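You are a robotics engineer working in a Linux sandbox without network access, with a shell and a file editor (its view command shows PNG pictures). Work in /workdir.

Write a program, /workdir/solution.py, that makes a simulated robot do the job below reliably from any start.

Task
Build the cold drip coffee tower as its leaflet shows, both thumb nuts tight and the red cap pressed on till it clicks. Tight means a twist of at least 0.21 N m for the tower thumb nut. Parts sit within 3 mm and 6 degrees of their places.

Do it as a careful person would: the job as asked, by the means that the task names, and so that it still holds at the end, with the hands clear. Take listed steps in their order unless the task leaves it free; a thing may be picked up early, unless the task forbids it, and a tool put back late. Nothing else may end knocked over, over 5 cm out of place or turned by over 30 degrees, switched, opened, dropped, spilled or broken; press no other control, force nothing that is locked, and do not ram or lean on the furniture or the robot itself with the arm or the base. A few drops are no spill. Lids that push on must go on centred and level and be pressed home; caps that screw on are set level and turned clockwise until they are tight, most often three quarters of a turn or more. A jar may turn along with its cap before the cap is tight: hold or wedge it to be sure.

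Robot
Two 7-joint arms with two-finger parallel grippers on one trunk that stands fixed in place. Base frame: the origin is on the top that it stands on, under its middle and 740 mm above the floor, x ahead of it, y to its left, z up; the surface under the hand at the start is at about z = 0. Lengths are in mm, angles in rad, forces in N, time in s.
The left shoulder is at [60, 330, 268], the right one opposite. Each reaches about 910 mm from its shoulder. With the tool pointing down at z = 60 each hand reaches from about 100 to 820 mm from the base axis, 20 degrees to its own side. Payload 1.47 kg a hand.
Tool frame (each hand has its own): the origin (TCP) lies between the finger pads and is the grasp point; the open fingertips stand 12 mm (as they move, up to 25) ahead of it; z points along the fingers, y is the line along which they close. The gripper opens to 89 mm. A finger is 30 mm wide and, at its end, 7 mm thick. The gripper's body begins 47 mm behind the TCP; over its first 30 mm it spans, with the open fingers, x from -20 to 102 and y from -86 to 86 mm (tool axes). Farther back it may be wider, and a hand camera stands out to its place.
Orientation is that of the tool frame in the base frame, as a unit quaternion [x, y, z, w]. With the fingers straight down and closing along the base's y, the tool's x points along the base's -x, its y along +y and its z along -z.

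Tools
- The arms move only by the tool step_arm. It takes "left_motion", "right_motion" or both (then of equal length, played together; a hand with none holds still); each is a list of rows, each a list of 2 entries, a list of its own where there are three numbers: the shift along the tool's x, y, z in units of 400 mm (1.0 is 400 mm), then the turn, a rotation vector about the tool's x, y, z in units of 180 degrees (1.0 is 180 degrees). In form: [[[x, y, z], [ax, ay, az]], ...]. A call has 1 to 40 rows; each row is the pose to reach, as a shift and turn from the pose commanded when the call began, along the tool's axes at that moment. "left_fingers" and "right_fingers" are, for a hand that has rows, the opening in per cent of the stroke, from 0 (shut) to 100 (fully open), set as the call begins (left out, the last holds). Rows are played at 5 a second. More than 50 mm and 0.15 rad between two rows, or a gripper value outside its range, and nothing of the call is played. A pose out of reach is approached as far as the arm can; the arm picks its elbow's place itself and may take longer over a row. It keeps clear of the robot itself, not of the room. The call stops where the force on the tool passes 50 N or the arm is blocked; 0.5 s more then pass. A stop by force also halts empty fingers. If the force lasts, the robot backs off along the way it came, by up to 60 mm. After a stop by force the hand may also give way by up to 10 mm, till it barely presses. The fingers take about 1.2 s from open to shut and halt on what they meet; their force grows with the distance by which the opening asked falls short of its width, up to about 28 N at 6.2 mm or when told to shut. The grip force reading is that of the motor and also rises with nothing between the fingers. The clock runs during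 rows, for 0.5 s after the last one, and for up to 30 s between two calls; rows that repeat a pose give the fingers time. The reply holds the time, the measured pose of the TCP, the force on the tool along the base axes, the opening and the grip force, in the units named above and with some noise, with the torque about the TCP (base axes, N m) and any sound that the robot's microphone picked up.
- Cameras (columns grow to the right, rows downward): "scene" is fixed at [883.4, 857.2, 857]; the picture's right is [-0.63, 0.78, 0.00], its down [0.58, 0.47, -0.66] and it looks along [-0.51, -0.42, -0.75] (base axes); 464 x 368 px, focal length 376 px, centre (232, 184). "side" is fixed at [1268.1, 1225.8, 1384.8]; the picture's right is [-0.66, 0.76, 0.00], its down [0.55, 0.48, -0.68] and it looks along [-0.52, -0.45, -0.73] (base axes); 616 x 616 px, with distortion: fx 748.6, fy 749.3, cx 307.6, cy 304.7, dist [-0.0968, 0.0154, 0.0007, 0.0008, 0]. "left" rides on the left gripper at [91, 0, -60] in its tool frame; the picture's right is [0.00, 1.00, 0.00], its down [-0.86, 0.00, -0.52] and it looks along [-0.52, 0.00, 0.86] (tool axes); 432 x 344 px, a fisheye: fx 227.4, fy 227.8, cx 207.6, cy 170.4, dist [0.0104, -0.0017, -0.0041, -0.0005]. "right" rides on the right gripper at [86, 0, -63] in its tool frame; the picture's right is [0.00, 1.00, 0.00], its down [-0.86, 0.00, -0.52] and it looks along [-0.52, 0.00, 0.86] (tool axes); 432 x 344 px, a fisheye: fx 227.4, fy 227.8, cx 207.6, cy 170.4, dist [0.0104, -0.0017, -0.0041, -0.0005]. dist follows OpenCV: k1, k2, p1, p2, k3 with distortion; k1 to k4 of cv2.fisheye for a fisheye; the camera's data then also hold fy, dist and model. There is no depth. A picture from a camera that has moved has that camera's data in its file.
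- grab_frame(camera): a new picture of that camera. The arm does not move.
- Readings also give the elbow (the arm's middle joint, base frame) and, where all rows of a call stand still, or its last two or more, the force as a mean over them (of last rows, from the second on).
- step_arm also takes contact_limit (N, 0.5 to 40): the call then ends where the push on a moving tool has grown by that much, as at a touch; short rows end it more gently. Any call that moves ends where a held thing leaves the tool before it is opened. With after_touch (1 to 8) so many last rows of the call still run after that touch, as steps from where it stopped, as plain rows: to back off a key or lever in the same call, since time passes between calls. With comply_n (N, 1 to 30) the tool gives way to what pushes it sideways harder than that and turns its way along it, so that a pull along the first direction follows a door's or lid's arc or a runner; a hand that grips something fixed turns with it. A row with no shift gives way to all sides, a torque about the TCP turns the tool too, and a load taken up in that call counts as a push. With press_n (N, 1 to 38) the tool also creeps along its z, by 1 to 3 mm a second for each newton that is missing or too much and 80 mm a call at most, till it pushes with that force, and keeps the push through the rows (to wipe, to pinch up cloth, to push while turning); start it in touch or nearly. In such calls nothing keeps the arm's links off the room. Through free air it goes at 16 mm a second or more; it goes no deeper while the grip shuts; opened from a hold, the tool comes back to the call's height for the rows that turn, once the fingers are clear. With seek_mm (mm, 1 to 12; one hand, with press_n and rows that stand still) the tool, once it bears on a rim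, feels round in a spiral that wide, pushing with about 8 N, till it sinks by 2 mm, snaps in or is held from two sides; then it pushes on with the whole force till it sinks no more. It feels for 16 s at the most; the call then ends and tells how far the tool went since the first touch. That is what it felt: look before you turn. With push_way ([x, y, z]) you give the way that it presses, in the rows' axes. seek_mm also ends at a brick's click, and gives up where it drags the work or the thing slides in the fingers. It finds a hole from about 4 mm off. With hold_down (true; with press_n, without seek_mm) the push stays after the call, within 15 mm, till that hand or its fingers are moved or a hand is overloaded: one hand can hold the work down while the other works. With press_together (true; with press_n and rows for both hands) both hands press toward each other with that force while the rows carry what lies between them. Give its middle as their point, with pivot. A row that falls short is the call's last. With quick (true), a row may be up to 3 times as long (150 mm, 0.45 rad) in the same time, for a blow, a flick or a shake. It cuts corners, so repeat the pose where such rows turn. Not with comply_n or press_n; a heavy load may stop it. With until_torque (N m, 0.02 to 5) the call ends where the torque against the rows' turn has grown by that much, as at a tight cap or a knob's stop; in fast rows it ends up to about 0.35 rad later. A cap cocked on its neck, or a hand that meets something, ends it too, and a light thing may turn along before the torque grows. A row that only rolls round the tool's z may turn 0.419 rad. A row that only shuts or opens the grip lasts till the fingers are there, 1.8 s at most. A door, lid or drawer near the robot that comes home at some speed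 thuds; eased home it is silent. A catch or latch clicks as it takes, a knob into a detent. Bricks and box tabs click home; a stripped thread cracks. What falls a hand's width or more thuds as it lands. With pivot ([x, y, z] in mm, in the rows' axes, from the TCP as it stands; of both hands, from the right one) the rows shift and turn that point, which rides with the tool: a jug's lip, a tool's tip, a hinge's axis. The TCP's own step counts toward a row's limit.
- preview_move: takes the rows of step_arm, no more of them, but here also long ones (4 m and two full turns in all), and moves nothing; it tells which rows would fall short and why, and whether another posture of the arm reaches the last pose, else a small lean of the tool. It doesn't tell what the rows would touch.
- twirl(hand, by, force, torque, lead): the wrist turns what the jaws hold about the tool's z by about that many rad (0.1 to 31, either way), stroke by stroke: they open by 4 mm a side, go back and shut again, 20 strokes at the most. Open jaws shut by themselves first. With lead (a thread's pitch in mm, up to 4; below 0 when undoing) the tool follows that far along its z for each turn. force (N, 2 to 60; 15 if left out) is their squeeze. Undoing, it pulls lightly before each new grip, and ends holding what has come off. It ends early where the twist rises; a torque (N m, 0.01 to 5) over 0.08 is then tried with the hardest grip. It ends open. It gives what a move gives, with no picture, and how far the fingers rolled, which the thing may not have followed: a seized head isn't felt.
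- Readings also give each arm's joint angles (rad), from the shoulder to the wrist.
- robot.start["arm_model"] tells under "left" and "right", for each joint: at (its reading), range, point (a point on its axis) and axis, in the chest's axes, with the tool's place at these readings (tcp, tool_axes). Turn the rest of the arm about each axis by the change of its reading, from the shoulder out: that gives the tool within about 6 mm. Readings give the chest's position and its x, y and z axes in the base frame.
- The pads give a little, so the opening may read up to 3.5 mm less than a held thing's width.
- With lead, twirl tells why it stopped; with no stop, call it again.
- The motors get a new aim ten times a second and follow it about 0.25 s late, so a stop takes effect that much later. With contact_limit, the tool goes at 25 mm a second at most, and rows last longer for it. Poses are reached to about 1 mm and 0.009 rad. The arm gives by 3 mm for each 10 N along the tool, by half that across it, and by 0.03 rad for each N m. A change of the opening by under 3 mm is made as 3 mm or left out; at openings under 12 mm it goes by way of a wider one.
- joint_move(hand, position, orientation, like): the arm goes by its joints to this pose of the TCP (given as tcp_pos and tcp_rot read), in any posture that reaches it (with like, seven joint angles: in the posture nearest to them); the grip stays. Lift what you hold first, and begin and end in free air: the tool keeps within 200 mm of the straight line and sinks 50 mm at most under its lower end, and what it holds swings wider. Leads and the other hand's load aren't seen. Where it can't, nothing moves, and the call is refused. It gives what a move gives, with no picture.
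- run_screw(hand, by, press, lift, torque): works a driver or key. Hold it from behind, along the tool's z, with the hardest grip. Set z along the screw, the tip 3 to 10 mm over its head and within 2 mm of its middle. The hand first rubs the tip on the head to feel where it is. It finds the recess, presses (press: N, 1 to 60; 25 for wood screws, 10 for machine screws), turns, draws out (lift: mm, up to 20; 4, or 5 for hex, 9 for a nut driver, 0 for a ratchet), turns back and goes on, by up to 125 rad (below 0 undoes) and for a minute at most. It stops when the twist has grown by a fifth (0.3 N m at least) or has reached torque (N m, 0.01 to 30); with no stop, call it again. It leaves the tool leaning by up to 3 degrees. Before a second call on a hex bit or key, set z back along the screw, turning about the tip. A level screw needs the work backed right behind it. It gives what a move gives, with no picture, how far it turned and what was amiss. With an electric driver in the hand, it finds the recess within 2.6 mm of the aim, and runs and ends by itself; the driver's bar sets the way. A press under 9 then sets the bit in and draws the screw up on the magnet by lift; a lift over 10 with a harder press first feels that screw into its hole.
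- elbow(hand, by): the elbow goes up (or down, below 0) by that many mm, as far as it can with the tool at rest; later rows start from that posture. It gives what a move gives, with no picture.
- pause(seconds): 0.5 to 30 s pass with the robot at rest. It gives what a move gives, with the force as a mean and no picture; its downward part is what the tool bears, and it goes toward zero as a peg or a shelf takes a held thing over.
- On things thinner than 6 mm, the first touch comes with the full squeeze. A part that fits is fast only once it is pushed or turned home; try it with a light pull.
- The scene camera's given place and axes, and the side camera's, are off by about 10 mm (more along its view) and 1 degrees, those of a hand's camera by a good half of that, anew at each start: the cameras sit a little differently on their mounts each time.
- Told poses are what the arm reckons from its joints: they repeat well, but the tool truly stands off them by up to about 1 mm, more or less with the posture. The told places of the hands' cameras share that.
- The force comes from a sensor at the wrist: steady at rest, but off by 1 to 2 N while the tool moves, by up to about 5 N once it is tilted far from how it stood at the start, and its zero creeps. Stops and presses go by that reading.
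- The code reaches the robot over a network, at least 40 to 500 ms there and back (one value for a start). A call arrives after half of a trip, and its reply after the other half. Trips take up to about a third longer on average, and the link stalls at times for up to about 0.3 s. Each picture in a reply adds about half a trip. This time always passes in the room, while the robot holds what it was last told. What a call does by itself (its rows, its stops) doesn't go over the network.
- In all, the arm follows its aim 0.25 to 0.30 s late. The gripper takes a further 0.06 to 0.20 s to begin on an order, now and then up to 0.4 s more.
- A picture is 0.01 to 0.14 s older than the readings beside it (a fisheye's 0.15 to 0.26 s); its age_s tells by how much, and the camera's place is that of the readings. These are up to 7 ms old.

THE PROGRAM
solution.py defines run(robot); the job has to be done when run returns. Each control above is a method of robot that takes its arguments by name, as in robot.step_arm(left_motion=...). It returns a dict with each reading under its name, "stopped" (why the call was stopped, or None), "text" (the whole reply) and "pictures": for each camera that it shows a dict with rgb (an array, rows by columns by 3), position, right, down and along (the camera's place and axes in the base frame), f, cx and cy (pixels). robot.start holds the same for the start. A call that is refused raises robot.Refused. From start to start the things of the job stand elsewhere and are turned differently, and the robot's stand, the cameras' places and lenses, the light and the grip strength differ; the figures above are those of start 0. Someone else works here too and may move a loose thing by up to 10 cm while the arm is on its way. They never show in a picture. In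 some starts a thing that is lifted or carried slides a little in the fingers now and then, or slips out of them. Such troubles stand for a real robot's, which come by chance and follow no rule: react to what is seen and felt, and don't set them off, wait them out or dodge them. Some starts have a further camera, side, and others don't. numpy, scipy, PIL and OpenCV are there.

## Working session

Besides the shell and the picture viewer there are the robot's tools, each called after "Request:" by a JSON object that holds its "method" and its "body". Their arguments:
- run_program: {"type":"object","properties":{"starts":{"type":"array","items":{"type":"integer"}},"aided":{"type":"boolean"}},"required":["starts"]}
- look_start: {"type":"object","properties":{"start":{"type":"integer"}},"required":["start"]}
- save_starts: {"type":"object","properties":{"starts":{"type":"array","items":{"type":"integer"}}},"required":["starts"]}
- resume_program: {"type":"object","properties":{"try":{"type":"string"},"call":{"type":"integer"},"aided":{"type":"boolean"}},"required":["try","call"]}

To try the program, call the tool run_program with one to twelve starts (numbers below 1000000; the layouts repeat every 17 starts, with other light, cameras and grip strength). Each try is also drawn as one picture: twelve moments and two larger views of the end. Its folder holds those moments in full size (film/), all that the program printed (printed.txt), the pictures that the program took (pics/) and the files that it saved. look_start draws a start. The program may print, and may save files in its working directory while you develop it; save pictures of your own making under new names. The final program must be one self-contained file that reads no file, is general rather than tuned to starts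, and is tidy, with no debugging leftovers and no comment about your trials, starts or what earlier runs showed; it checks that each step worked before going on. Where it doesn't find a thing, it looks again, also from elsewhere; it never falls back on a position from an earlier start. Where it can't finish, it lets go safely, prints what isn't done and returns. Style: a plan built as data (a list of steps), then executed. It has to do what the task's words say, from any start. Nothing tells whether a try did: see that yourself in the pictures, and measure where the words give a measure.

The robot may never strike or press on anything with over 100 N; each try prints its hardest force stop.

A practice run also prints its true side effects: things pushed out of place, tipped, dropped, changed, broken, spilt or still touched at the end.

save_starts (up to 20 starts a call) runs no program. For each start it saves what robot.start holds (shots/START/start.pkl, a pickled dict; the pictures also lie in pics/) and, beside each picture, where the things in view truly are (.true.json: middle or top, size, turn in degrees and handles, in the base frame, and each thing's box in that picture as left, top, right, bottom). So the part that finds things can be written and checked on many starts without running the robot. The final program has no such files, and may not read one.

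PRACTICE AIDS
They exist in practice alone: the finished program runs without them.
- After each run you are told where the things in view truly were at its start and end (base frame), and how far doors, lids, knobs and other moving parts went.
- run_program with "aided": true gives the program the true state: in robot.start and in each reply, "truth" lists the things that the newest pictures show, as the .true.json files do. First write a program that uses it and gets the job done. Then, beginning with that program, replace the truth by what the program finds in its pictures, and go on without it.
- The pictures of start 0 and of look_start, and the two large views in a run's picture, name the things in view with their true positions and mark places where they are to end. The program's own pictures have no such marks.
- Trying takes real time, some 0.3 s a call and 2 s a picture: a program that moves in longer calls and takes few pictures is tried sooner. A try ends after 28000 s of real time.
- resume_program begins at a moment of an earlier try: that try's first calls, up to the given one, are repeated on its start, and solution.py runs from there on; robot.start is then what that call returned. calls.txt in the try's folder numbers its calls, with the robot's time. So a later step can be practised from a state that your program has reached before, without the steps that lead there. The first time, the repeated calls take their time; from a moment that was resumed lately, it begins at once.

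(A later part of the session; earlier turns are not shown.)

```bash
cd /workdir; cat dev/src/30_see.py dev/src/55_bench.py
```

```text
# ---------------------------------------------------------------- pictures and edge fitting

@dataclass(eq=False)
class Thing:
    kind: str
    pose: Pose
    shape: Shape = None

    def __post_init__(self):
        self.shape = self.shape or SHAPES[self.kind]


@dataclass(eq=False)
class Mount:
    """How a camera sits on its hand, as told and as found, and the colour that it gives the table top."""
    told: Pose
    pose: Pose
    paint: np.ndarray = None


def told_pose(picture):
    axes = np.stack([picture[key] for key in ("right", "down", "along")], 1)
    return Pose(np.array(picture["position"], float), Rotation.from_matrix(axes).as_matrix())


class View:
    """A picture; pose is that of the hand that carries the camera, and opening that of its fingers."""

    def __init__(self, picture, mount, pose=ORIGIN, opening=None):
        self.mount, self.pose, self.opening = mount, pose, opening
        self.lens = {key: value for key, value in picture.items() if key != "rgb"}
        self.rgb = np.asarray(picture["rgb"], np.float32)
        self.size = np.array(self.rgb.shape[1::-1])
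        mix = np.array([[0.33, 1.1, 0.7], [0.45, -1.1, 0.7], [0.22, 0.0, -1.4]], np.float32)
        self.tones = cv2.GaussianBlur(self.rgb @ mix / np.percentile(self.rgb, 70), (0, 0), 0.6)

    @property
    def camera(self):
        return self.pose @ self.mount.pose

    def project(self, points):
        x, y, z = np.moveaxis(self.camera.inv()(points), -1, 0)
        lens, k = self.lens, self.lens.get("dist", np.zeros(5))
        if lens.get("model") == "fisheye":
            r = np.hypot(x, y) + 1e-9
            theta = np.arctan2(r, z)
            scale = theta * np.polyval([*k[3::-1], 1], theta ** 2) / r
            u, v = x * scale, y * scale
            wild = theta > 1.06
        else:
            x, y = x / np.maximum(z, 1), y / np.maximum(z, 1)
            r2 = x ** 2 + y ** 2
            scale = np.polyval([k[4], k[1], k[0], 1], r2)
            u = x * scale + 2 * k[2] * x * y + k[3] * (r2 + 2 * x ** 2)
            v = y * scale + 2 * k[3] * x * y + k[2] * (r2 + 2 * y ** 2)
            wild = r2 > 2.5
        return np.stack([lens["f"] * u + lens["cx"] + 1e4 * wild, lens.get("fy", lens["f"]) * v + lens["cy"]], -1)

    def inside(self, pixels, border=2):
        return ((pixels >= border) & (pixels <= self.size - 1 - border)).all(-1)

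    def hidden(self, points, things):
        eye = self.camera.p
        solids = [(thing.shape, thing.pose) for thing in things]
        if self.opening is not None:
            solids.append((hand_shape(self.opening), self.pose))
        hidden = np.zeros(len(points), bool)
        for shape, pose in solids:
            back = pose.inv()
            hidden |= blocked(shape, back(points), back(eye))
        return hidden


def sample(image, pixels, smooth=cv2.INTER_LINEAR):
    flat = pixels.reshape(-1, 2).astype(np.float32)
    padded = np.resize(flat, (len(flat) // 1024 + 1, 1024, 2))
    values = cv2.remap(image, padded, None, smooth, borderMode=cv2.BORDER_REPLICATE)
    return values.reshape(-1, *image.shape[2:])[:len(flat)].reshape(*pixels.shape[:-1], *image.shape[2:])


@dataclass
class Edges:
    """The visible edge points of one thing in one view, and where the picture shows them."""
    view: View
    thing: Thing
    points: np.ndarray
    normals: np.ndarray
    numbers: np.ndarray
    sorts: np.ndarray
    found: np.ndarray = None
    weights: np.ndarray = None

    @property
    def worth(self):
        return np.where(self.sorts == CREASE, 0.5, 1)

    def pixels(self, shift=0.0):
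        return self.view.project(self.thing.pose(self.points) + shift)

    def contrast(self, pixels):
        def tones(across):
            return sample(self.view.tones, pixels + across * self.normals)

        step = np.linalg.norm(tones(0.7) - tones(-0.7), axis=-1)
        if not (self.sorts == BAND).any():
            return step
        ridge = 2 * tones(0)[..., 0] - tones(1.5)[..., 0] - tones(-1.5)[..., 0]
        return np.where(self.sorts == BAND, np.maximum(ridge, 0), step)

    def search(self, span):
        """Finds, across each edge point, the nearest clear step in the picture."""
        pixels, offsets = self.pixels(), np.arange(-span - 0.5, span + 0.6, 0.5)
        steps = self.contrast(pixels + offsets[:, None, None] * self.normals)
        before, middle, after = steps[:-2], steps[1:-1], steps[2:]
        merit = middle * ((middle > before) & (middle >= after)) / (1 + (offsets[1:-1, None] / (0.6 * span)) ** 2)
        best, each = merit.argmax(0), np.arange(len(pixels))
        before, middle, after = before[best, each], middle[best, each], after[best, each]
        offset = offsets[1:-1][best] + 0.25 * (after - before) / np.maximum(2 * middle - before - after, 1e-6)
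        self.found = pixels + np.clip(offset, -span, span)[:, None] * self.normals
        self.weights = (merit[best, each] > 0) * middle ** 2 / (middle ** 2 + 0.08 ** 2) * self.worth
        return self

    def misses(self, shift=0.0):
        return ((self.pixels(shift) - self.found) * self.normals).sum(-1)


def edges_of(view, thing, others=(), every=2.0):
    eye = thing.pose.inv()(view.camera.p)
    points, along, numbers, sorts = edge_points(thing.shape, eye, every * np.linalg.norm(eye) / view.lens["f"])
    placed = thing.pose(points)
    pixels = view.project(placed)
    run = view.project(thing.pose(points + 0.5 * along)) - pixels
    keep = view.inside(pixels, 4)
    keep[keep] = ~view.hidden(placed[keep], [thing, *(other for other in others if other is not thing)])
    return Edges(view, thing, points[keep], unit(run[keep, ::-1] * [1, -1]), numbers[keep], sorts[keep])


def nudged(pose, step):
    """A pose shifted along, and turned about, its own axes."""
    return pose @ Pose(np.asarray(step[:3], float), turn(step[3:]))


def adjust(edges, spreads, homes, cut):
    """One robust least-squares step. spreads: how far the pose of each thing, mount or view may stray from home."""
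    slots = {key: np.arange(6 * k, 6 * k + 6) for k, key in enumerate(spreads)}
    prior = 1 / np.maximum(np.concatenate(list(spreads.values())), 1e-6) ** 2
    strays = [homes[key].inv() @ key.pose for key in spreads]
    normal, pull = np.diag(prior), prior * np.concatenate([np.r_[s.p, turn_of(s.R)] for s in strays])
    for e in edges:
        miss, placed = e.misses(), e.thing.pose(e.points)
        slope = (e.misses(0.05 * np.eye(3)[:, None]) - miss).T / 0.05
        movers = [(key, frame, sign) for key, frame, sign in
                  ((e.thing, e.thing.pose, 1), (e.view.mount, e.view.camera, -1), (e.view, e.view.pose, -1)) if key in slots]
        jacobian = np.hstack([sign * np.hstack([slope @ frame.R, np.cross(placed - frame.p, slope) @ frame.R])
                              for _, frame, sign in movers])
        slot = np.concatenate([slots[key] for key, _, _ in movers])
        weight = e.weights * np.maximum(1 - (miss / cut) ** 2, 0) ** 2 / 1.5 ** 2
        normal[np.ix_(slot, slot)] += jacobian.T @ (weight[:, None] * jacobian)
        pull[slot] += jacobian.T @ (weight * miss)
    step = -np.linalg.solve(normal, pull)
    for key, slot in slots.items():
        key.pose = nudged(key.pose, step[slot])
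    return normal


def fit(pairs, spreads, others=(), spans=(4, 2.5, 1.5, 1.5), homes=None):
    """Moves things (and camera mounts) until their edges lie on those of the pictures; pairs are (view, thing)."""
    homes = {key: key.pose for key in spreads} | (homes or {})
    for span in spans:
        edges = [e.search(span) for e in (edges_of(view, thing, others) for view, thing in pairs) if len(e.points) > 5]
        for cut in (1.5 * span, span, 0.8 * span):
            adjust(edges, spreads, homes, cut)
    return edges


def agreement(edges):
    """The share of a fitted thing's edges that the pictures bear out."""
    borne = [e.weights * np.exp(-(e.misses() / 0.8) ** 2) for e in edges]
    return sum(b.sum() for b in borne) / (sum(e.worth.sum() for e in edges) + 5)


def best_fit(views, kind, poses, spread, others, spans=(4, 2.5, 1.5, 1.5)):
    """Fits a part from each of several poses; gives the best agreement and the pose that has it."""
    trials = [Thing(kind, pose) for pose in poses]
    scores = [agreement(fit([(view, trial) for view in views], {trial: spread}, others, spans)) for trial in trials]
    return max(scores), trials[np.argmax(scores)].pose


def finger_edges(views, blur=0.01):
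    """The edges of the open fingers, on a picture made of the lightest background that the views have."""
    rgb = cv2.GaussianBlur(np.max([view.rgb for view in views if view.opening > WIDEST - 1], 0), (0, 0), blur)
    view = View(views[0].lens | {"rgb": rgb}, views[0].mount)
    points, along, numbers, _ = edge_points(FINGER_EDGES, view.camera.p, 0.5)
    run = view.project(points + 0.5 * along) - view.project(points)
    fingers = Thing("fingers", ORIGIN, FINGER_EDGES)
    return Edges(view, fingers, points, unit(run[:, ::-1] * [1, -1]), numbers, np.full(len(points), OUTLINE))


def standing(thing, stray):
    """How far a thing that rests on the table may stray from its pose in a fit."""
    vertical = np.abs(thing.pose.R[2]) > 0.7
    turns = thing.kind in ("base", "shelf") or not vertical[2]
    return np.r_[np.where(vertical, 0.3, stray), vertical * turns * stray / 100]


MOUNT_SPREAD = np.array([6, 6, 12, 0.012, 0.012, 0.012])


def place_camera(views):
    """Finds roughly how a camera sits on its hand, from where it shows the open fingers."""
    mount = views[0].mount
    edges = finger_edges(views, 2.5)
    across, along = np.arange(-16.0, 17, 2), np.arange(-36.0, 37, 2)
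    shifts = np.array(list(itertools.product(across, across, along))) @ mount.pose.R.T
    merit = [edges.contrast(edges.pixels(-some[:, None])).sum(1) for some in np.array_split(shifts, 12)]
    mount.pose = mount.pose.shifted(shifts[np.concatenate(merit).argmax()])
    for span in (5, 3):
        edges = [finger_edges(views).search(span)]
        for cut in (1.5 * span, span, 0.8 * span):
            adjust(edges, {mount: MOUNT_SPREAD * [1, 1, 1, 0.2, 0.2, 0.2]}, {mount: mount.told}, cut)


def calibrate(views, things, spans=(4, 2.5, 1.5, 1.5)):
    """Refines a camera's mount and the things' places together, from the open fingers and from several sides."""
    mount = views[0].mount
    spreads = {thing: standing(thing, 30) for thing in things} | {view: np.repeat([0.4, 0.0012], 3) for view in views}
    homes = {key: key.pose for key in spreads} | {mount: mount.told}
    for span in spans:
        edges = [edges_of(view, thing, things) for view in views for thing in things
                 if np.linalg.norm(thing.pose.p - view.camera.p) < 750]
        edges = [e.search(span) for e in edges + [finger_edges(views)] if len(e.points) > 10]
        for cut in (1.5 * span, span, 0.8 * span):
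            adjust(edges, spreads | {mount: MOUNT_SPREAD}, homes, cut)


# ---------------------------------------------------------------- the bench: where things are and how a hand gets there

LOOSE_TOP = 92.0
WALL_TRIM = 35.0
CARRY_STEP = 16.0
TRUNK = [block(0, 0, 0, 60, 55), block(-35, 0, 60, 135, 10, (70, 45))] + [
    block(22 - 0.245 * z, 0, z, z, skin=32) for z in range(140, 1000, 30)]
UNSEEN_ROOM = [block(1280, 0, 0, 280, half=(1000, 3000)), block(-1190, 0, 0, 2000, half=(1000, 3000))]


def level(height):
    return [block(0, 0, -100, height, half=(3000, 3000))]


def headroom(poses, hand, blocks):
    """How far a hand has to rise from each pose to be free to travel over blocks that stand on the table."""
    rises = np.full(len(poses), 315.0)
    for less in (160, 80, 40, 20, 10, 5):
        free = hand_gaps([pose.raised(dz - less) for pose, dz in zip(poses, rises)], hand, blocks) > TRAVEL_MARGIN + 2
        rises -= less * free
    return rises


def awkwardness(swivels):
    """A posture is easiest with the wrist in the arm's plane, and nearly as easy with the wrist turned right over."""
    return np.minimum(0.5 * np.abs(swivels), 0.3 + 0.5 * (np.pi - np.abs(swivels)))


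@dataclass(frozen=True)
class Approach:
    """A way straight down to a goal of the tool, from one posture to another."""
    cost: float
    goal: Pose
    top: np.ndarray
    bottom: np.ndarray


class Bench:
    """What stands on the table, and the two arms, of which one works while the other rests."""

    def __init__(self, robot):
        self.link = Link(robot)
        self.arms = [Arm(self.link, side) for side in HANDS]
        self.top, self.room = None, UNSEEN_ROOM
        self.loose, self.tower, self.furniture = [], [], []
        self.missing = BOLD_PARTS + FINE_PARTS
        self.cramped = False    # whether narrower ways have to do

    @property
    def things(self):
        return self.tower + self.loose + self.furniture

    @property
    def base(self):
        return self.tower[0]

    def other(self, arm):
        return self.arms[arm is self.arms[0]]

    def handiest(self, point):
        """The arms, the one for which a point is neither near nor far first."""
        return sorted(self.arms, key=lambda arm: abs(arm.reach(point) - 420))

    def floor_space(self, points):
        """How far points of the table top are from its edges and from the robot's feet."""
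        feet = [TRUNK[0]] + [block(*arm.chain.shoulder[:2], 0, 25, 66) for arm in self.arms]
        tall = np.array([self.top, *feet]) + 1e4 * (np.eye(11)[8] - np.eye(11)[7])
        room = distances(points, tall)
        return np.minimum(-room[..., 0], room[..., 1:].min(-1))

    def bears(self, thing):
        return self.floor_space(spot_under(thing)) > 5

    def besides(self, *parts):
        return [thing for thing in self.things if thing not in parts]

    def clutter(self, without=()):
        return [each for thing in self.besides(*without) for each in thing_blocks(thing)]

    def blocks(self, arm, without=()):
        """All that an arm is to keep clear of, but for the table."""
        other = self.other(arm)
        x, y, z = other.chain.shoulder
        links, hand = other.chain.balls(other.rest[None], hand_balls(WIDEST))
        blocks = TRUNK + self.room + [block(x, y, 0, z, 64)] + self.clutter([arm.load, *without])
        return blocks + ball_blocks(links[0], 15) + ball_blocks(hand[0][hand[0, :, 3] > 6], 25)

    def air(self, arm, hand):
        """The space in which an arm travels fast: over the height of the loose parts, wherever these may be."""
        return Space(arm.chain, hand, self.blocks(arm) + level(LOOSE_TOP))

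    def rise(self, arm):
        dz, = headroom([arm.aim], arm.hand(), self.clutter([arm.load]) + level(LOOSE_TOP))
        if dz:
            arm.glide(arm.aim.raised(dz), step=CARRY_STEP if arm.load else 30)

    def make_way(self, arm):
        """Takes the other arm to its place of rest."""
        other = self.other(arm)
        if other.chain.apart(other.q, other.rest) > 20:
            self.swing(other, other.rest)

    def travel(self, arm, q):
        self.make_way(arm)
        self.swing(arm, q)

    def swing(self, arm, q):
        self.rise(arm)
        air = self.air(arm, arm.hand())
        arm.shunned.append(q)
        for _ in range(3):
            way = air.path(arm.q, q)
            if way is None:
                break
            if arm.swing(way):
                arm.shunned.pop()
                return
        raise Trouble(f"there is no free path for the {arm.side} arm")

    def posture(self, arm, pose):
        """The easiest free posture for a pose in free air, or None."""
        postures, swivels = arm.chain.solve(pose)
        if not len(postures):
            return None
        free = self.air(arm, arm.hand()).spare(postures) > 3
        costs = 2 * awkwardness(swivels) + 0.3 * np.abs(postures - arm.q) @ JOINT_COST + 0.1 / (arm.chain.slack(postures) + 0.1)
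        return postures[free][costs[free].argmin()] if free.any() else None

    def park(self, arm):
        """Picks the arm's place of rest, as far out to its own side as there is room, and takes it there."""
        outward = np.sign(arm.chain.shoulder[1])
        for bearing in outward * np.arange(1.0, -0.1, -0.2):
            spot = arm.chain.shoulder + 380 * heading(bearing) + 200 * UP
            q = self.posture(arm, Pose(spot, fingers_down(bearing)))
            if q is not None:
                self.swing(arm, q)
                break
        arm.rest = arm.q

    def approaches(self, arm, goals, bare, laden, part):
        """Ways to come straight down from free air to one of the goals (tool poses), the best first.

        bare: the hand's balls near the goal, where it may touch the part. laden: those with what it carries.
        """
        chain, blocks, air = arm.chain, self.blocks(arm, [part]), self.air(arm, laden)
        numbers = [k for k, gap in enumerate(hand_gaps(goals, bare, level(0)))
                   if gap > 1 and len(chain.solve(goals[k].raised(30))[0])]
        if not numbers:
            return []
        options, (least_gap, least_spare) = [], (0.5, -10) if self.cramped else (2, -4)
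        rooms = headroom([goals[k] for k in numbers], laden, self.clutter([arm.load]) + level(LOOSE_TOP))
        for number, dz in zip(numbers, rooms):
            gap = hand_gaps([goals[number].raised(z) for z in np.arange(0, dz + 12, 12)], bare, blocks).min()
            tops, swivels = chain.solve(goals[number].raised(dz))
            if gap > least_gap and len(tops):
                options += [(q, number, dz, 8 / gap + awkwardness(swivel))
                            for q, swivel, spare in zip(tops, swivels, air.spare(tops)) if spare > least_spare]
        if not options:
            return []
        tops, numbers, rises, costs = (np.array(column) for column in zip(*options))
        places, axes = (np.array([getattr(goals[k], name) for k in numbers]) for name in "pR")
        near, q, fine, checked = Space(chain, bare, blocks + level(0), close=True), tops, ~arm.shuns(tops), [tops]
        for share in np.linspace(1, 0, 7)[1:]:
            q, there = chain.pursue(q, places + np.outer(share * (rises + 4) - 4, UP), axes)
            fine &= there & ~arm.shuns(q)
            checked.append(q)
        spare, slack = (np.min([measure(each) for each in checked[::3]], 0) for measure in (near.spare, chain.slack))
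        costs += 0.15 / (np.maximum(slack, 0) + 0.06) + 6 / np.maximum(spare + 7, 1)
        fine &= (spare > least_spare) & (slack > 0.02)
        return [Approach(costs[k], goals[numbers[k]], tops[k], q[k]) for k in np.argsort(costs) if fine[k]]

    def roll_room(self, arm, q, goal, hand, part):
        """How far a hand can roll back and forth about a goal at a part, from a posture."""
        blocks, rooms = self.blocks(arm, [part]), []
        for side in (-1, 1):
            poses = [goal @ upright(0, 0, 0, side * angle) for angle in np.arange(8) * 0.2]
            reached = len(Space(arm.chain, hand, blocks, close=True).track(q, poses))
            rooms.append(0.2 * max(np.cumprod(hand_gaps(poses, hand, blocks) > 2)[:reached].sum() - 1, 0))
        return rooms

    def lanes(self, arm, first, last, hand, part):
        """Runs of tool poses that carry a part between two postures: short, low and far from the table's edge first."""
        start, end = arm.chain.pose(first), arm.chain.pose(last)
        sweep = wrap(arm.bearing(end.p) - arm.bearing(start.p))
        rolled = sweep + last[6] - first[6]
        twist = rolled + wrap(angle_about(UP, start.R[:, 1], end.R[:, 1]) - rolled)
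        untwisted = Pose(end.p, spin(UP, -twist) @ end.R)
        unknown = level(LOOSE_TOP if self.missing else 16)
        shares = np.linspace(0, 1, 8 + int(np.linalg.norm(end.p - start.p) / 25))
        found = []
        for bulge in (0, -70, -140, 70, 150):
            reaches = np.interp(shares, [0, 1], [arm.reach(start.p), arm.reach(end.p)]) + bulge * np.sin(np.pi * shares)
            poses = [Pose(arm.chain.shoulder * FLAT + reach * heading(arm.bearing(start.p) + share * sweep),
                          spin(UP, share * twist) @ start.toward(untwisted, share).R) for share, reach in zip(shares, reaches)]
            heights = headroom([pose.raised(60) for pose in poses], hand, self.clutter([part]) + unknown) + 60
            heights[[0, -1]] = np.maximum(heights[[0, -1]], [start.p[2], end.p[2]])
            heights = np.max([heights, np.r_[heights[1:], 0], np.r_[0, heights[:-1]]], 0)
            heights = np.minimum(np.maximum.accumulate(heights), np.maximum.accumulate(heights[::-1])[::-1])
            places = np.array([pose.p for pose in poses])
            length = 100 + np.linalg.norm(np.diff(places, axis=0), axis=1).sum()
            risk = length * np.mean(heights + 3 * np.maximum(150 - self.floor_space(places), 0))
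            found.append((risk, [pose.raised(z) for pose, z in zip(poses, heights)]))
        return [stepped([start, *poses, end], CARRY_STEP) for _, poses in sorted(found, key=lambda lane: lane[0])]

    def haul(self, arm, first, last, drop, hand, part, leeway=LEEWAY):
        """How to carry a part between two postures: tool poses, postures that swivel the elbow, more poses; or None.

        Any other posture will do for the last one if the tool can go down by drop from there.
        """
        space = Space(arm.chain, hand, self.blocks(arm, [part]) + level(0), close=True)
        space.leeway = max(leeway, 1 - space.spare(first)[0])
        fixtures, end = self.blocks(arm, self.things), arm.chain.pose(last)
        descent = stepped([end, end.raised(-drop)], 30)
        for poses in self.lanes(arm, first, last, hand, part):
            if hand_gaps(poses, hand, fixtures).min() < 3:
                continue
            out = space.track(first, poses + descent)
            if len(out) == len(poses + descent) and not arm.shuns(out[len(poses):]).any():
                return poses, [], []
            out, back = out[:len(poses)], space.track(last, poses[::-1])[::-1]
            skipped = len(poses) - len(back)
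            meetings = sorted(range(skipped, len(out)), key=lambda k: np.abs(out[k] - back[k - skipped]) @ JOINT_COST)
            for k in meetings[:12:4]:
                swivel = space.swivel(out[k], back[k - skipped], poses[k])
                if swivel:
                    return poses[:k + 1], swivel, poses[k + 1:]
        return None
```

```bash
cd /workdir; cat dev/src/70_build.py
```

```text
# ---------------------------------------------------------------- handling the parts

@dataclass(frozen=True)
class Grip:
    width: float
    height: float          # over the part's foot: of the fingertips if it stands, of the pads if it lies on its side
    flange: float = 0.0    # the height that the fingers must stay above


GRIPS = {
    "carafe": Grip(58, 26), "shelf": Grip(16.5, 2), "cup": Grip(48.4, 33, 30), "sieve": Grip(11.2, 52.5),
    "spreader": Grip(52, 2), "sleeve": Grip(22, 48), "nut": Grip(30, 2), "jar": Grip(58.4, 36),
    "valve": Grip(7.8, 60), "lid": Grip(58, 7.5), "cap": Grip(21.4, 2.5),
}
SIDE_GRIPS = {
    "carafe": Grip(58, 34), "cup": Grip(48.4, 53), "sieve": Grip(8, 33), "spreader": Grip(52, 20), "sleeve": Grip(15.6, 38),
    "nut": Grip(30, 20), "jar": Grip(58.4, 45), "valve": Grip(7.8, 37), "lid": Grip(58, 21), "cap": Grip(21.4, 16),
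}
YAWS = np.radians(np.arange(0, 360, 15))
PITCHES = (0, 0.25, -0.25, 0.5, -0.5)
SEARCH = [radius * heading(2 * np.pi * k / count) for radius, count in ((1.2, 6), (2.3, 10), (3.4, 14)) for k in range(count)]
ROOM_TO_TAKE, ROOM_TO_LEAVE = 18.0, 8.0
HOVER = 18.0
STRAINED = 1.8
HEADLONG = 2.5
LEAD = 1.25 / (2 * np.pi)    # of the posts' thread, in mm a radian
TWIST = 0.28
UNLIKENESS = np.float32([0.1, 0, 0.4, 0, 0.5, 0.1, 0.08])
# Beside one of these in the fingers, its place looks so much nearer to the hand's camera than it is.
SEEN_NEARER = dict.fromkeys(["carafe", "cup", "sieve", "sleeve", "nut", "jar", "valve"], 0.65)


@dataclass(frozen=True)
class Grasp:
    """The tool's pose in a part's axes (standing for all the part's likenesses) and the width between the fingers."""
    tool: Pose
    width: float
    most_room: float = ROOM_TO_TAKE

    def opening(self, room):
        return min(self.width + min(room, self.most_room), WIDEST)


def grasp_at(tips, axes, width):
    return Grasp(Pose(tips, axes) @ Pose(-fingertip(width) * UP), width)


def leaning_grasp(grip, yaw, pitch):
    """A grasp across a part's axis; where the fingers have to stay high for their lean, their lower half grips."""
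    axes, least = fingers_down(yaw, pitch), grip.flange + 2 + 15 * abs(np.sin(pitch))
    aside = 6 * np.sign(axes[2, 0]) * (least > grip.height + 4)
    return grasp_at(max(grip.height, least) * UP + aside * heading(yaw), axes, grip.width)


def grasps(kind):
    """The grasps with which a part can be fitted into the tower."""
    grip = GRIPS[kind]
    if kind == "shelf":
        return [grasp_at(28.6 * heading(at) + grip.height * UP, fingers_down(at + side * np.pi / 2), grip.width)
                for at, side in ((np.radians(80), 1), (np.radians(100), -1))]
    return [leaning_grasp(grip, 0, pitch) for pitch in PITCHES]


def passing_grasps(kind):
    """Further grasps, good enough to take a part to a better place on the table."""
    grip = GRIPS[kind]
    if kind == "shelf":
        return [leaning_grasp(replace(grip, width=74), yaw, pitch) for pitch in PITCHES for yaw in (0, 0.7, -0.7)]
    return [leaning_grasp(grip, 0, pitch) for pitch in (-0.8, 0.8)]


def side_grasps(part, leans):
    """Grasps across a fallen part that lean toward its top by these angles, with the camera on either side."""
    grip = SIDE_GRIPS[part.kind]
    point = part.pose(grip.height * UP) if part.pose.tilt < HEADLONG else part.pose.p * FLAT + 7 * UP
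    toward = angle_about(UP, heading(np.pi / 2), part.pose.R[:, 1])
    found = []
    for lean in leans:
        back, across = (np.sin(angle) * heading(toward) + np.cos(angle) * UP for angle in (lean, lean - np.pi / 2))
        corner = point - (back + across) * min((point[2] - 2) / (back + across)[2], 10)
        found += [Grasp(part.pose.inv() @ grasp_at(corner + 15 * across, axes, grip.width).tool, grip.width, 10)
                  for axes in (fingers_down(toward + np.pi, lean), fingers_down(toward, -lean))]
    return found


def likenesses(kind, pose):
    """The poses that a part cannot be told apart in, as far as a grasp on it stays level."""
    yaws = (0, np.pi) if kind == "shelf" else YAWS if abs(pose.R[2, 2]) > 0.8 else (0,)
    return [pose @ upright(0, 0, 0, yaw) for yaw in yaws]


def rolled(pose, angle, step, lead=0.0):
    """Poses that roll the tool about its z in steps, and advance it by lead for each radian."""
    return [pose @ upright(0, 0, lead * part, part) for part in np.linspace(0, angle, int(abs(angle) / step) + 2)[1:]]


def roll_of(start, pose):
    return (start.inv() @ pose).yaw


def height_of(thing):
    return thing.pose(np.vstack(pieces(thing.kind)))[:, 2].max()


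@dataclass(frozen=True)
class Errand:
    """One arm's way of taking a part from its origin to a place, with its postures over both."""
    arm: Arm
    grasp: Grasp
    origin: Pose
    above: np.ndarray
    place: Pose
    aloft: np.ndarray
    hover: np.ndarray


class Hands:
    """Picks parts up, sets them down and fits them together."""

    def __init__(self, bench, scout):
        self.bench, self.scout = bench, scout

    def ways_to(self, arm, part, poses, grasp, room):
        """Approaches to a grasp on a part at any of these poses."""
        opening = grasp.opening(room)
        return self.bench.approaches(arm, [pose @ grasp.tool for pose in poses], hand_balls(opening),
                                     laden_balls(opening, part, grasp.tool.inv()), part)

    def errand(self, part, arm, grasp, starts, ends, height):
        """Joins an approach to a part's origin with one to its place, by a lane unless nothing else is left; or None."""
        if not starts or not ends:
            return None
        hold = grasp.tool.inv()
        hand = laden_balls(grasp.width, part, hold)
        firsts, lasts = (np.float32([way.bottom for way in ways]) for ways in (starts, ends))
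        costs = np.add.outer([way.cost + 0.03 * np.abs(way.top - arm.q) @ JOINT_COST for way in starts],
                             [way.cost for way in ends])
        costs += np.abs(firsts[:, None] - lasts) @ UNLIKENESS
        for by_air in [False] * 5 + [arm.load or self.bench.cramped]:
            i, j = np.unravel_index(costs.argmin(), costs.shape)
            start, end = starts[i], ends[j]
            hover = arm.chain.follow(end.top, stepped([arm.chain.pose(end.top), end.goal.raised(height)], 30))
            if len(hover) and (by_air or self.bench.haul(arm, start.bottom, hover[-1], height + 4, hand, part)):
                return Errand(arm, grasp, start.goal @ hold, start.top, end.goal @ hold, end.top, hover[-1])
            costs += 2 * np.outer(*(np.exp(-np.abs(rows - rows[k]) @ JOINT_COST) for rows, k in ((firsts, i), (lasts, j))))
        return None

    def choices(self, part, pose, options, room):
        """The arms and grasps with which a part can be handled at a pose, with their approaches; strained ones last."""
        strained = []
        for grasp in options:
            for arm in self.bench.handiest(pose.p):
                ways = self.ways_to(arm, part, likenesses(part.kind, pose), grasp, room)
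                if ways and ways[0].cost < STRAINED + 8 / room:
                    yield arm, grasp, ways
                elif ways:
                    strained.append((arm, grasp, ways))
        yield from sorted(strained, key=lambda choice: choice[2][0].cost)

    def delivery(self, part, origin, height, placers):
        """The errand of the first of the placers that can take a part from an origin, or None."""
        origins = likenesses(part.kind, origin)
        errands = (self.errand(part, arm, grasp, self.ways_to(arm, part, origins, grasp, ROOM_TO_TAKE), ends, height)
                   for arm, grasp, ends in placers)
        return next(filter(None, errands), None)

    def removal(self, part, places, pickers):
        """The errand of the first of the pickers that can take a part to one of these poses on the table, or None."""
        for arm, grasp, starts in pickers:
            lift = max(2 - hand_gaps([places[0] @ grasp.tool], finger_balls(grasp.width), level(0))[0], 0)
            ends = self.ways_to(arm, part, [place.raised(lift) for place in places], grasp, ROOM_TO_LEAVE)
            errand = lift < 10 and self.errand(part, arm, grasp, starts, ends, HOVER)
            if errand:
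                return errand
        return None

    def free_spots(self, part, arms):
        """Bare places of the table, those that are easiest for these arms first."""
        bench = self.bench
        spots = np.array([(x, y, 0.0) for x in range(-100, 800, 50) for y in range(-600, 900, 50)])
        radius = np.ptp(np.vstack(pieces(part.kind)), axis=0).max() / 2
        clutter = np.array(bench.clutter([part]))
        clutter[:, 7] = 0
        room = np.minimum(bench.floor_space(spots) - 40, distances(spots, clutter).min(1)) - radius
        strain = sum((arm.reach(spots) - 420) ** 2 for arm in arms) / 100 ** 2
        order = np.argsort(strain + 150 / np.maximum(room, 1) + np.linalg.norm(spots - part.pose.p, axis=1) / 150)
        return [upright(*spots[k], yaw) for k in order[room[order] > 20][:12]
                for yaw in ((0, np.pi / 2) if part.kind == "shelf" else (0,))]

    def fetch(self, part, place, height):
        """Brings a part to so high over its place; if no grasp suits both ends, by way of a free spot."""
        options = grasps(part.kind)
        placers, again = itertools.tee(self.choices(part, place, options, ROOM_TO_LEAVE))
        errand = self.delivery(part, part.pose, height, placers)
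        if not errand:
            few = 5 if self.bench.cramped else 2
            placers = list(again)[:few]
            takers = self.choices(part, part.pose, options + passing_grasps(part.kind), ROOM_TO_TAKE)
            pickers = list(itertools.islice(takers, few))
            if not placers or not pickers:
                raise Cramped(f"no arm can {'take' if placers else 'set'} the {part.kind} there")
            for spot in self.free_spots(part, [pickers[0][0], placers[0][0]]):
                errand = self.delivery(part, spot, height, placers)
                passing = errand and self.removal(part, likenesses(part.kind, spot), pickers)
                if passing:
                    self.take(part, passing)
                    self.set_down(passing.arm, passing.place)
                    break
            else:
                raise Cramped(f"there is no room to pass the {part.kind} on")
        self.take(part, errand)
        return errand

    def stand_up(self, part):
        """Gives a fallen part a quarter turn toward upright, or else lays it down where and how that is easier."""
        side = SIDE_TILTS[part.kind]
        tilts = (side, np.pi) if part.pose.tilt > HEADLONG else (0, side)
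        for tilt, leans in zip(tilts, ((0.8, 1.0, 0.6), (0, 0.35, -0.35))):
            pickers = list(itertools.islice(self.choices(part, part.pose, side_grasps(part, leans), ROOM_TO_TAKE), 6))
            for spot in self.free_spots(part, [pickers[0][0]])[:6] if pickers else []:
                yaws = pickers[0][0].bearing(spot.p) + np.pi + np.arange(-2, 3) * 0.4 if tilt == tilts[1] else YAWS
                errand = self.removal(part, [spot @ resting(part.kind, tilt, yaw) for yaw in yaws], pickers)
                if errand:
                    self.take(part, errand)
                    self.set_down(errand.arm, errand.place)
                    return self.scout.forget(part)
        raise Cramped(f"no arm can stand the {part.kind} up")

    def take(self, part, errand):
        """Picks a part up and carries it to over its place."""
        arm, grasp = errand.arm, errand.grasp
        part.pose = errand.origin
        self.bench.travel(arm, errand.above)
        arm.fingers(grasp.opening(ROOM_TO_TAKE))
        try:
            self.close_in(arm, part, grasp)
        except Trouble:
            self.scout.forget(part)
            arm.shunned.append(arm.q)
            raise
        self.scout.measure(arm.look(), part, 3)
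        arm.grip(part)
        arm.move(arm.aim.raised(20), step=8)
        self.carry(arm, errand)

    def close_in(self, arm, part, grasp):
        self.confirm(arm, part)
        tips = (part.pose @ grasp.tool)(fingertip(grasp.width) * UP)
        arm.move((part.pose @ grasp.tool).raised(max(height_of(part) - tips[2], 0) + 18), step=20, rest=2)
        self.confirm(arm, part)
        arm.move(part.pose @ grasp.tool, step=5, contact_limit=8)
        arm.fingers(0)
        if abs(arm.opening + 0.8 - grasp.width) > 3:
            raise Trouble(f"the fingers shut to {arm.opening:.0f} mm on the {part.kind}")

    def confirm(self, arm, part):
        """Makes sure from above that a part is where it was, and measures it."""
        view, before = arm.look(), part.pose
        chart = self.scout.take_stock([view], part.pose.p, 200, part)
        if part not in self.bench.loose:
            raise Trouble(f"the {part.kind} is not where it was")
        self.scout.identify(chart, BOLD_PARTS + FINE_PARTS)
        self.scout.measure(view, part, 10)
        if np.linalg.norm(part.pose.p - before.p) > 12:
            raise Trouble(f"the {part.kind} has moved")

    def carry(self, arm, errand):
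        """Takes the held part to just over its place: low and along a lane if there is one, else through free air."""
        hover = arm.chain.pose(errand.hover)
        drop = (hover @ arm.hold).p[2] - errand.place.p[2] + 4
        for leeway in (LEEWAY, LEEWAY, 2 * LEEWAY):
            haul = self.bench.haul(arm, arm.q, errand.hover, drop, arm.hand(), arm.load, leeway)
            if haul:
                before, swivel, after = haul
                arm.tour(before)
                if arm.swing(swivel):
                    return arm.tour(after)
        self.bench.swing(arm, errand.aloft)
        arm.move(hover, step=CARRY_STEP)

    def set_down(self, arm, spot):
        """Sets the held part on the table right under it."""
        part = arm.load
        self.sight_load(arm, arm.look())
        goal = spot @ arm.hold.inv()
        gap, = hand_gaps([goal], finger_balls(arm.opening), level(0))
        arm.glide(goal.raised(-min(gap - 1, 5)), step=1.5, contact_limit=4)
        self.let_go(arm)
        part.pose = upright(*spot.p[:2], 0, spot.yaw)

    def put_away(self, arm):
        """Takes the held part to a free spot and leaves it there."""
        self.bench.rise(arm)
        self.sight_load(arm, arm.look())
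        self.bench.rise(arm)
        part, hand = arm.load, Grasp(arm.hold.inv(), arm.opening)
        for spot in self.free_spots(part, [arm]):
            places = [spot @ resting(part.kind, arm.rest_tilt, yaw) for yaw in YAWS]
            errand = self.removal(part, places, [(arm, hand, [Approach(0, arm.aim, arm.q, arm.q)])])
            if errand:
                self.carry(arm, errand)
                return self.set_down(arm, errand.place)
        raise Cramped(f"there is no room to put the {part.kind} down")

    def unload(self):
        """As a last resort, lowers what a hand holds onto whatever is under it."""
        for arm in self.bench.arms:
            if arm.load:
                arm.glide(arm.aim.raised(-arm.load.pose.p[2] - 2), step=3, contact_limit=4)
                self.let_go(arm)

    def let_go(self, arm):
        arm.load = None
        if arm.opening > 3:
            arm.fingers(min(arm.opening + 1 + ROOM_TO_LEAVE, WIDEST))
        arm.move(arm.aim.raised(25), step=10, rest=2)

    def sight_load(self, arm, view):
        """Measures how the held part sits in the fingers, where it may have slid."""
        part, others, held = arm.load, self.bench.besides(arm.load), arm.tool @ arm.hold
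        spread = np.array([0.8, 0.8, 1.5, 0.02, 0.02, 0.03 * (part.kind == "shelf")])
        firm, part.pose = best_fit([view], part.kind, [held], spread * [1, 1, 0.07, 1, 1, 1], others)
        slides = [held.raised(-by) for by in (2.5, 5, 7.5, 10)]
        if firm < CONVINCING:
            slides += [held.raised(-by) for by in np.arange(13, height_of(part) - arm.tool.p[2] + 25, 3)]
            slides += [held.shifted(by * arm.tool.R[:, 0]) for by in (-6, -3, 3, 6)]
        score, pose = best_fit([view], part.kind, slides, spread, others)
        if score > firm + 0.05:
            part.pose = pose
        arm.hold = arm.tool.inv() @ part.pose
        return max(firm, score)

    def place_of(self, step):
        base = self.bench.base.pose
        return upright(*base([step.x, 0, 0])[:2], step.seat, base.yaw)

    def sight(self, arm, step):
        """Measures the held part and what is to take it in one picture, so that the camera's errors cancel.

        Gives the place to aim at: in line with the mate, and as near the base's axis as the play allows.
        """
        bench, view = self.bench, arm.look()
        self.scout.follow_tower(view)
        self.sight_load(arm, view)
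        place = self.place_of(step)
        if step.mate != "base":
            built = [part for part in bench.tower if part.kind in ("base", step.mate)][-1]
            spread = np.array([1, 1, 0.2, 0, 0, 0.005 * (step.mate == "posts")])
            _, mate = best_fit([view], step.mate, [built.pose], spread, bench.besides(built), (2.5, 1.5, 1.5))
            in_line = upright(*mate([step.x, 0, 0])[:2], step.seat, mate.yaw)
            off = (place.p - in_line.p) * FLAT
            place = in_line.shifted(unit(off) * min(np.linalg.norm(off), step.play))
        return place.shifted(-SEEN_NEARER.get(step.kind, 0) * heading(arm.aim.yaw))

    def seat(self, arm, step, likeness):
        """Lowers the held part into its place, feeling round for the way in wherever it comes to rest too high."""
        twist = upright(0, 0, 0, likeness.yaw - self.bench.base.pose.yaw)
        ledges = np.subtract(step.ledges, step.seat)
        arm.move((self.sight(arm, step) @ twist @ arm.hold.inv()).raised(ledges[0] + 4), step=3, rest=2)
        place = self.sight(arm, step) @ twist
        arm.move((place @ arm.hold.inv()).raised(ledges[0] + 2), step=3)
        untried, offset, rim = list(SEARCH), np.zeros(3), ledges[0]
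        for probe in range(2 * len(SEARCH)):
            goal = (place @ arm.hold.inv()).shifted(offset)
            height = self.lower(arm, goal, ledges)
            if height < min(0.45 * ledges[-1], 8):
                return
            push = arm.read("contact_force") * FLAT
            if height < rim - 5.5:
                untried, rim = [offset + each for each in SEARCH], height
            arm.glide(goal.raised(height + 1.5), step=2)
            if probe % 8 == 2:
                self.sight_load(arm, arm.look())
            elif untried:
                lead = offset + 1.2 * unit(push) if np.linalg.norm(push) > 1.5 else np.mean(untried, 0)
                offset = untried.pop(np.linalg.norm(untried - lead, axis=1).argmin())
            else:
                break
            aside = (place @ arm.hold.inv()).shifted(offset)
            arm.glide(aside.raised(arm.aim.p[2] - aside.p[2]), step=1, contact_limit=4)
        raise Trouble(f"the {arm.load.kind} does not go in")

    def lower(self, arm, goal, ledges):
        """Goes down toward the goal till something is met, slowly where that may be; gives the height left."""
        slow = [(ledge + 4, ledge - 5) for ledge in ledges] + [(7, -3)]
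        heights = [arm.aim.p[2] - goal.p[2]]
        while heights[-1] > -3:
            heights.append(heights[-1] - (1.4 if any(high + 3 > heights[-1] > low for high, low in slow) else 4))
        for first in range(1, len(heights), 38):
            if arm.glide_through([goal.raised(height) for height in heights[first:first + 38]], contact_limit=4):
                break
        return arm.tool.p[2] - goal.p[2]

    def screw(self, arm, nut, middle, way):
        """Turns a nut on stroke by stroke, briskly till near the end of its way; tells whether it has taken the twist."""
        back, forth = self.bench.roll_room(arm, arm.q, middle, arm.hand(), nut)
        stroke, opening, start = back + forth, arm.opening, middle @ upright(0, 0, 0, -back)
        if stroke < 0.7:
            arm.shunned.append(arm.q)
            raise Trouble("the wrist has no room to turn")
        for turned in np.arange(0, way + 12, stroke):
            arm.expect(start, arm.glide_through([arm.aim] * 2 + rolled(arm.aim, -roll_of(start, arm.aim), 0.4), opening))
            arm.glide(start, opening=0, rest=2)
            if abs(arm.opening + 0.8 - GRIPS["nut"].width) > 3:
                raise Trouble(f"the fingers shut to {arm.opening:.0f} mm on the nut")
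            idle = arm.read("moment")[2]
            arm.glide_through(rolled(start, stroke, 0.4 if turned + stroke < way - 5 else 0.15, LEAD), until_torque=0.12)
            for pose in rolled(arm.aim, max(stroke - roll_of(start, arm.aim), 0), 0.06)[:10]:
                if arm.read("moment")[2] - idle > TWIST:
                    return True
                if roll_of(start, pose) < stroke - 0.02:
                    arm.glide_through([pose])
        return False
```

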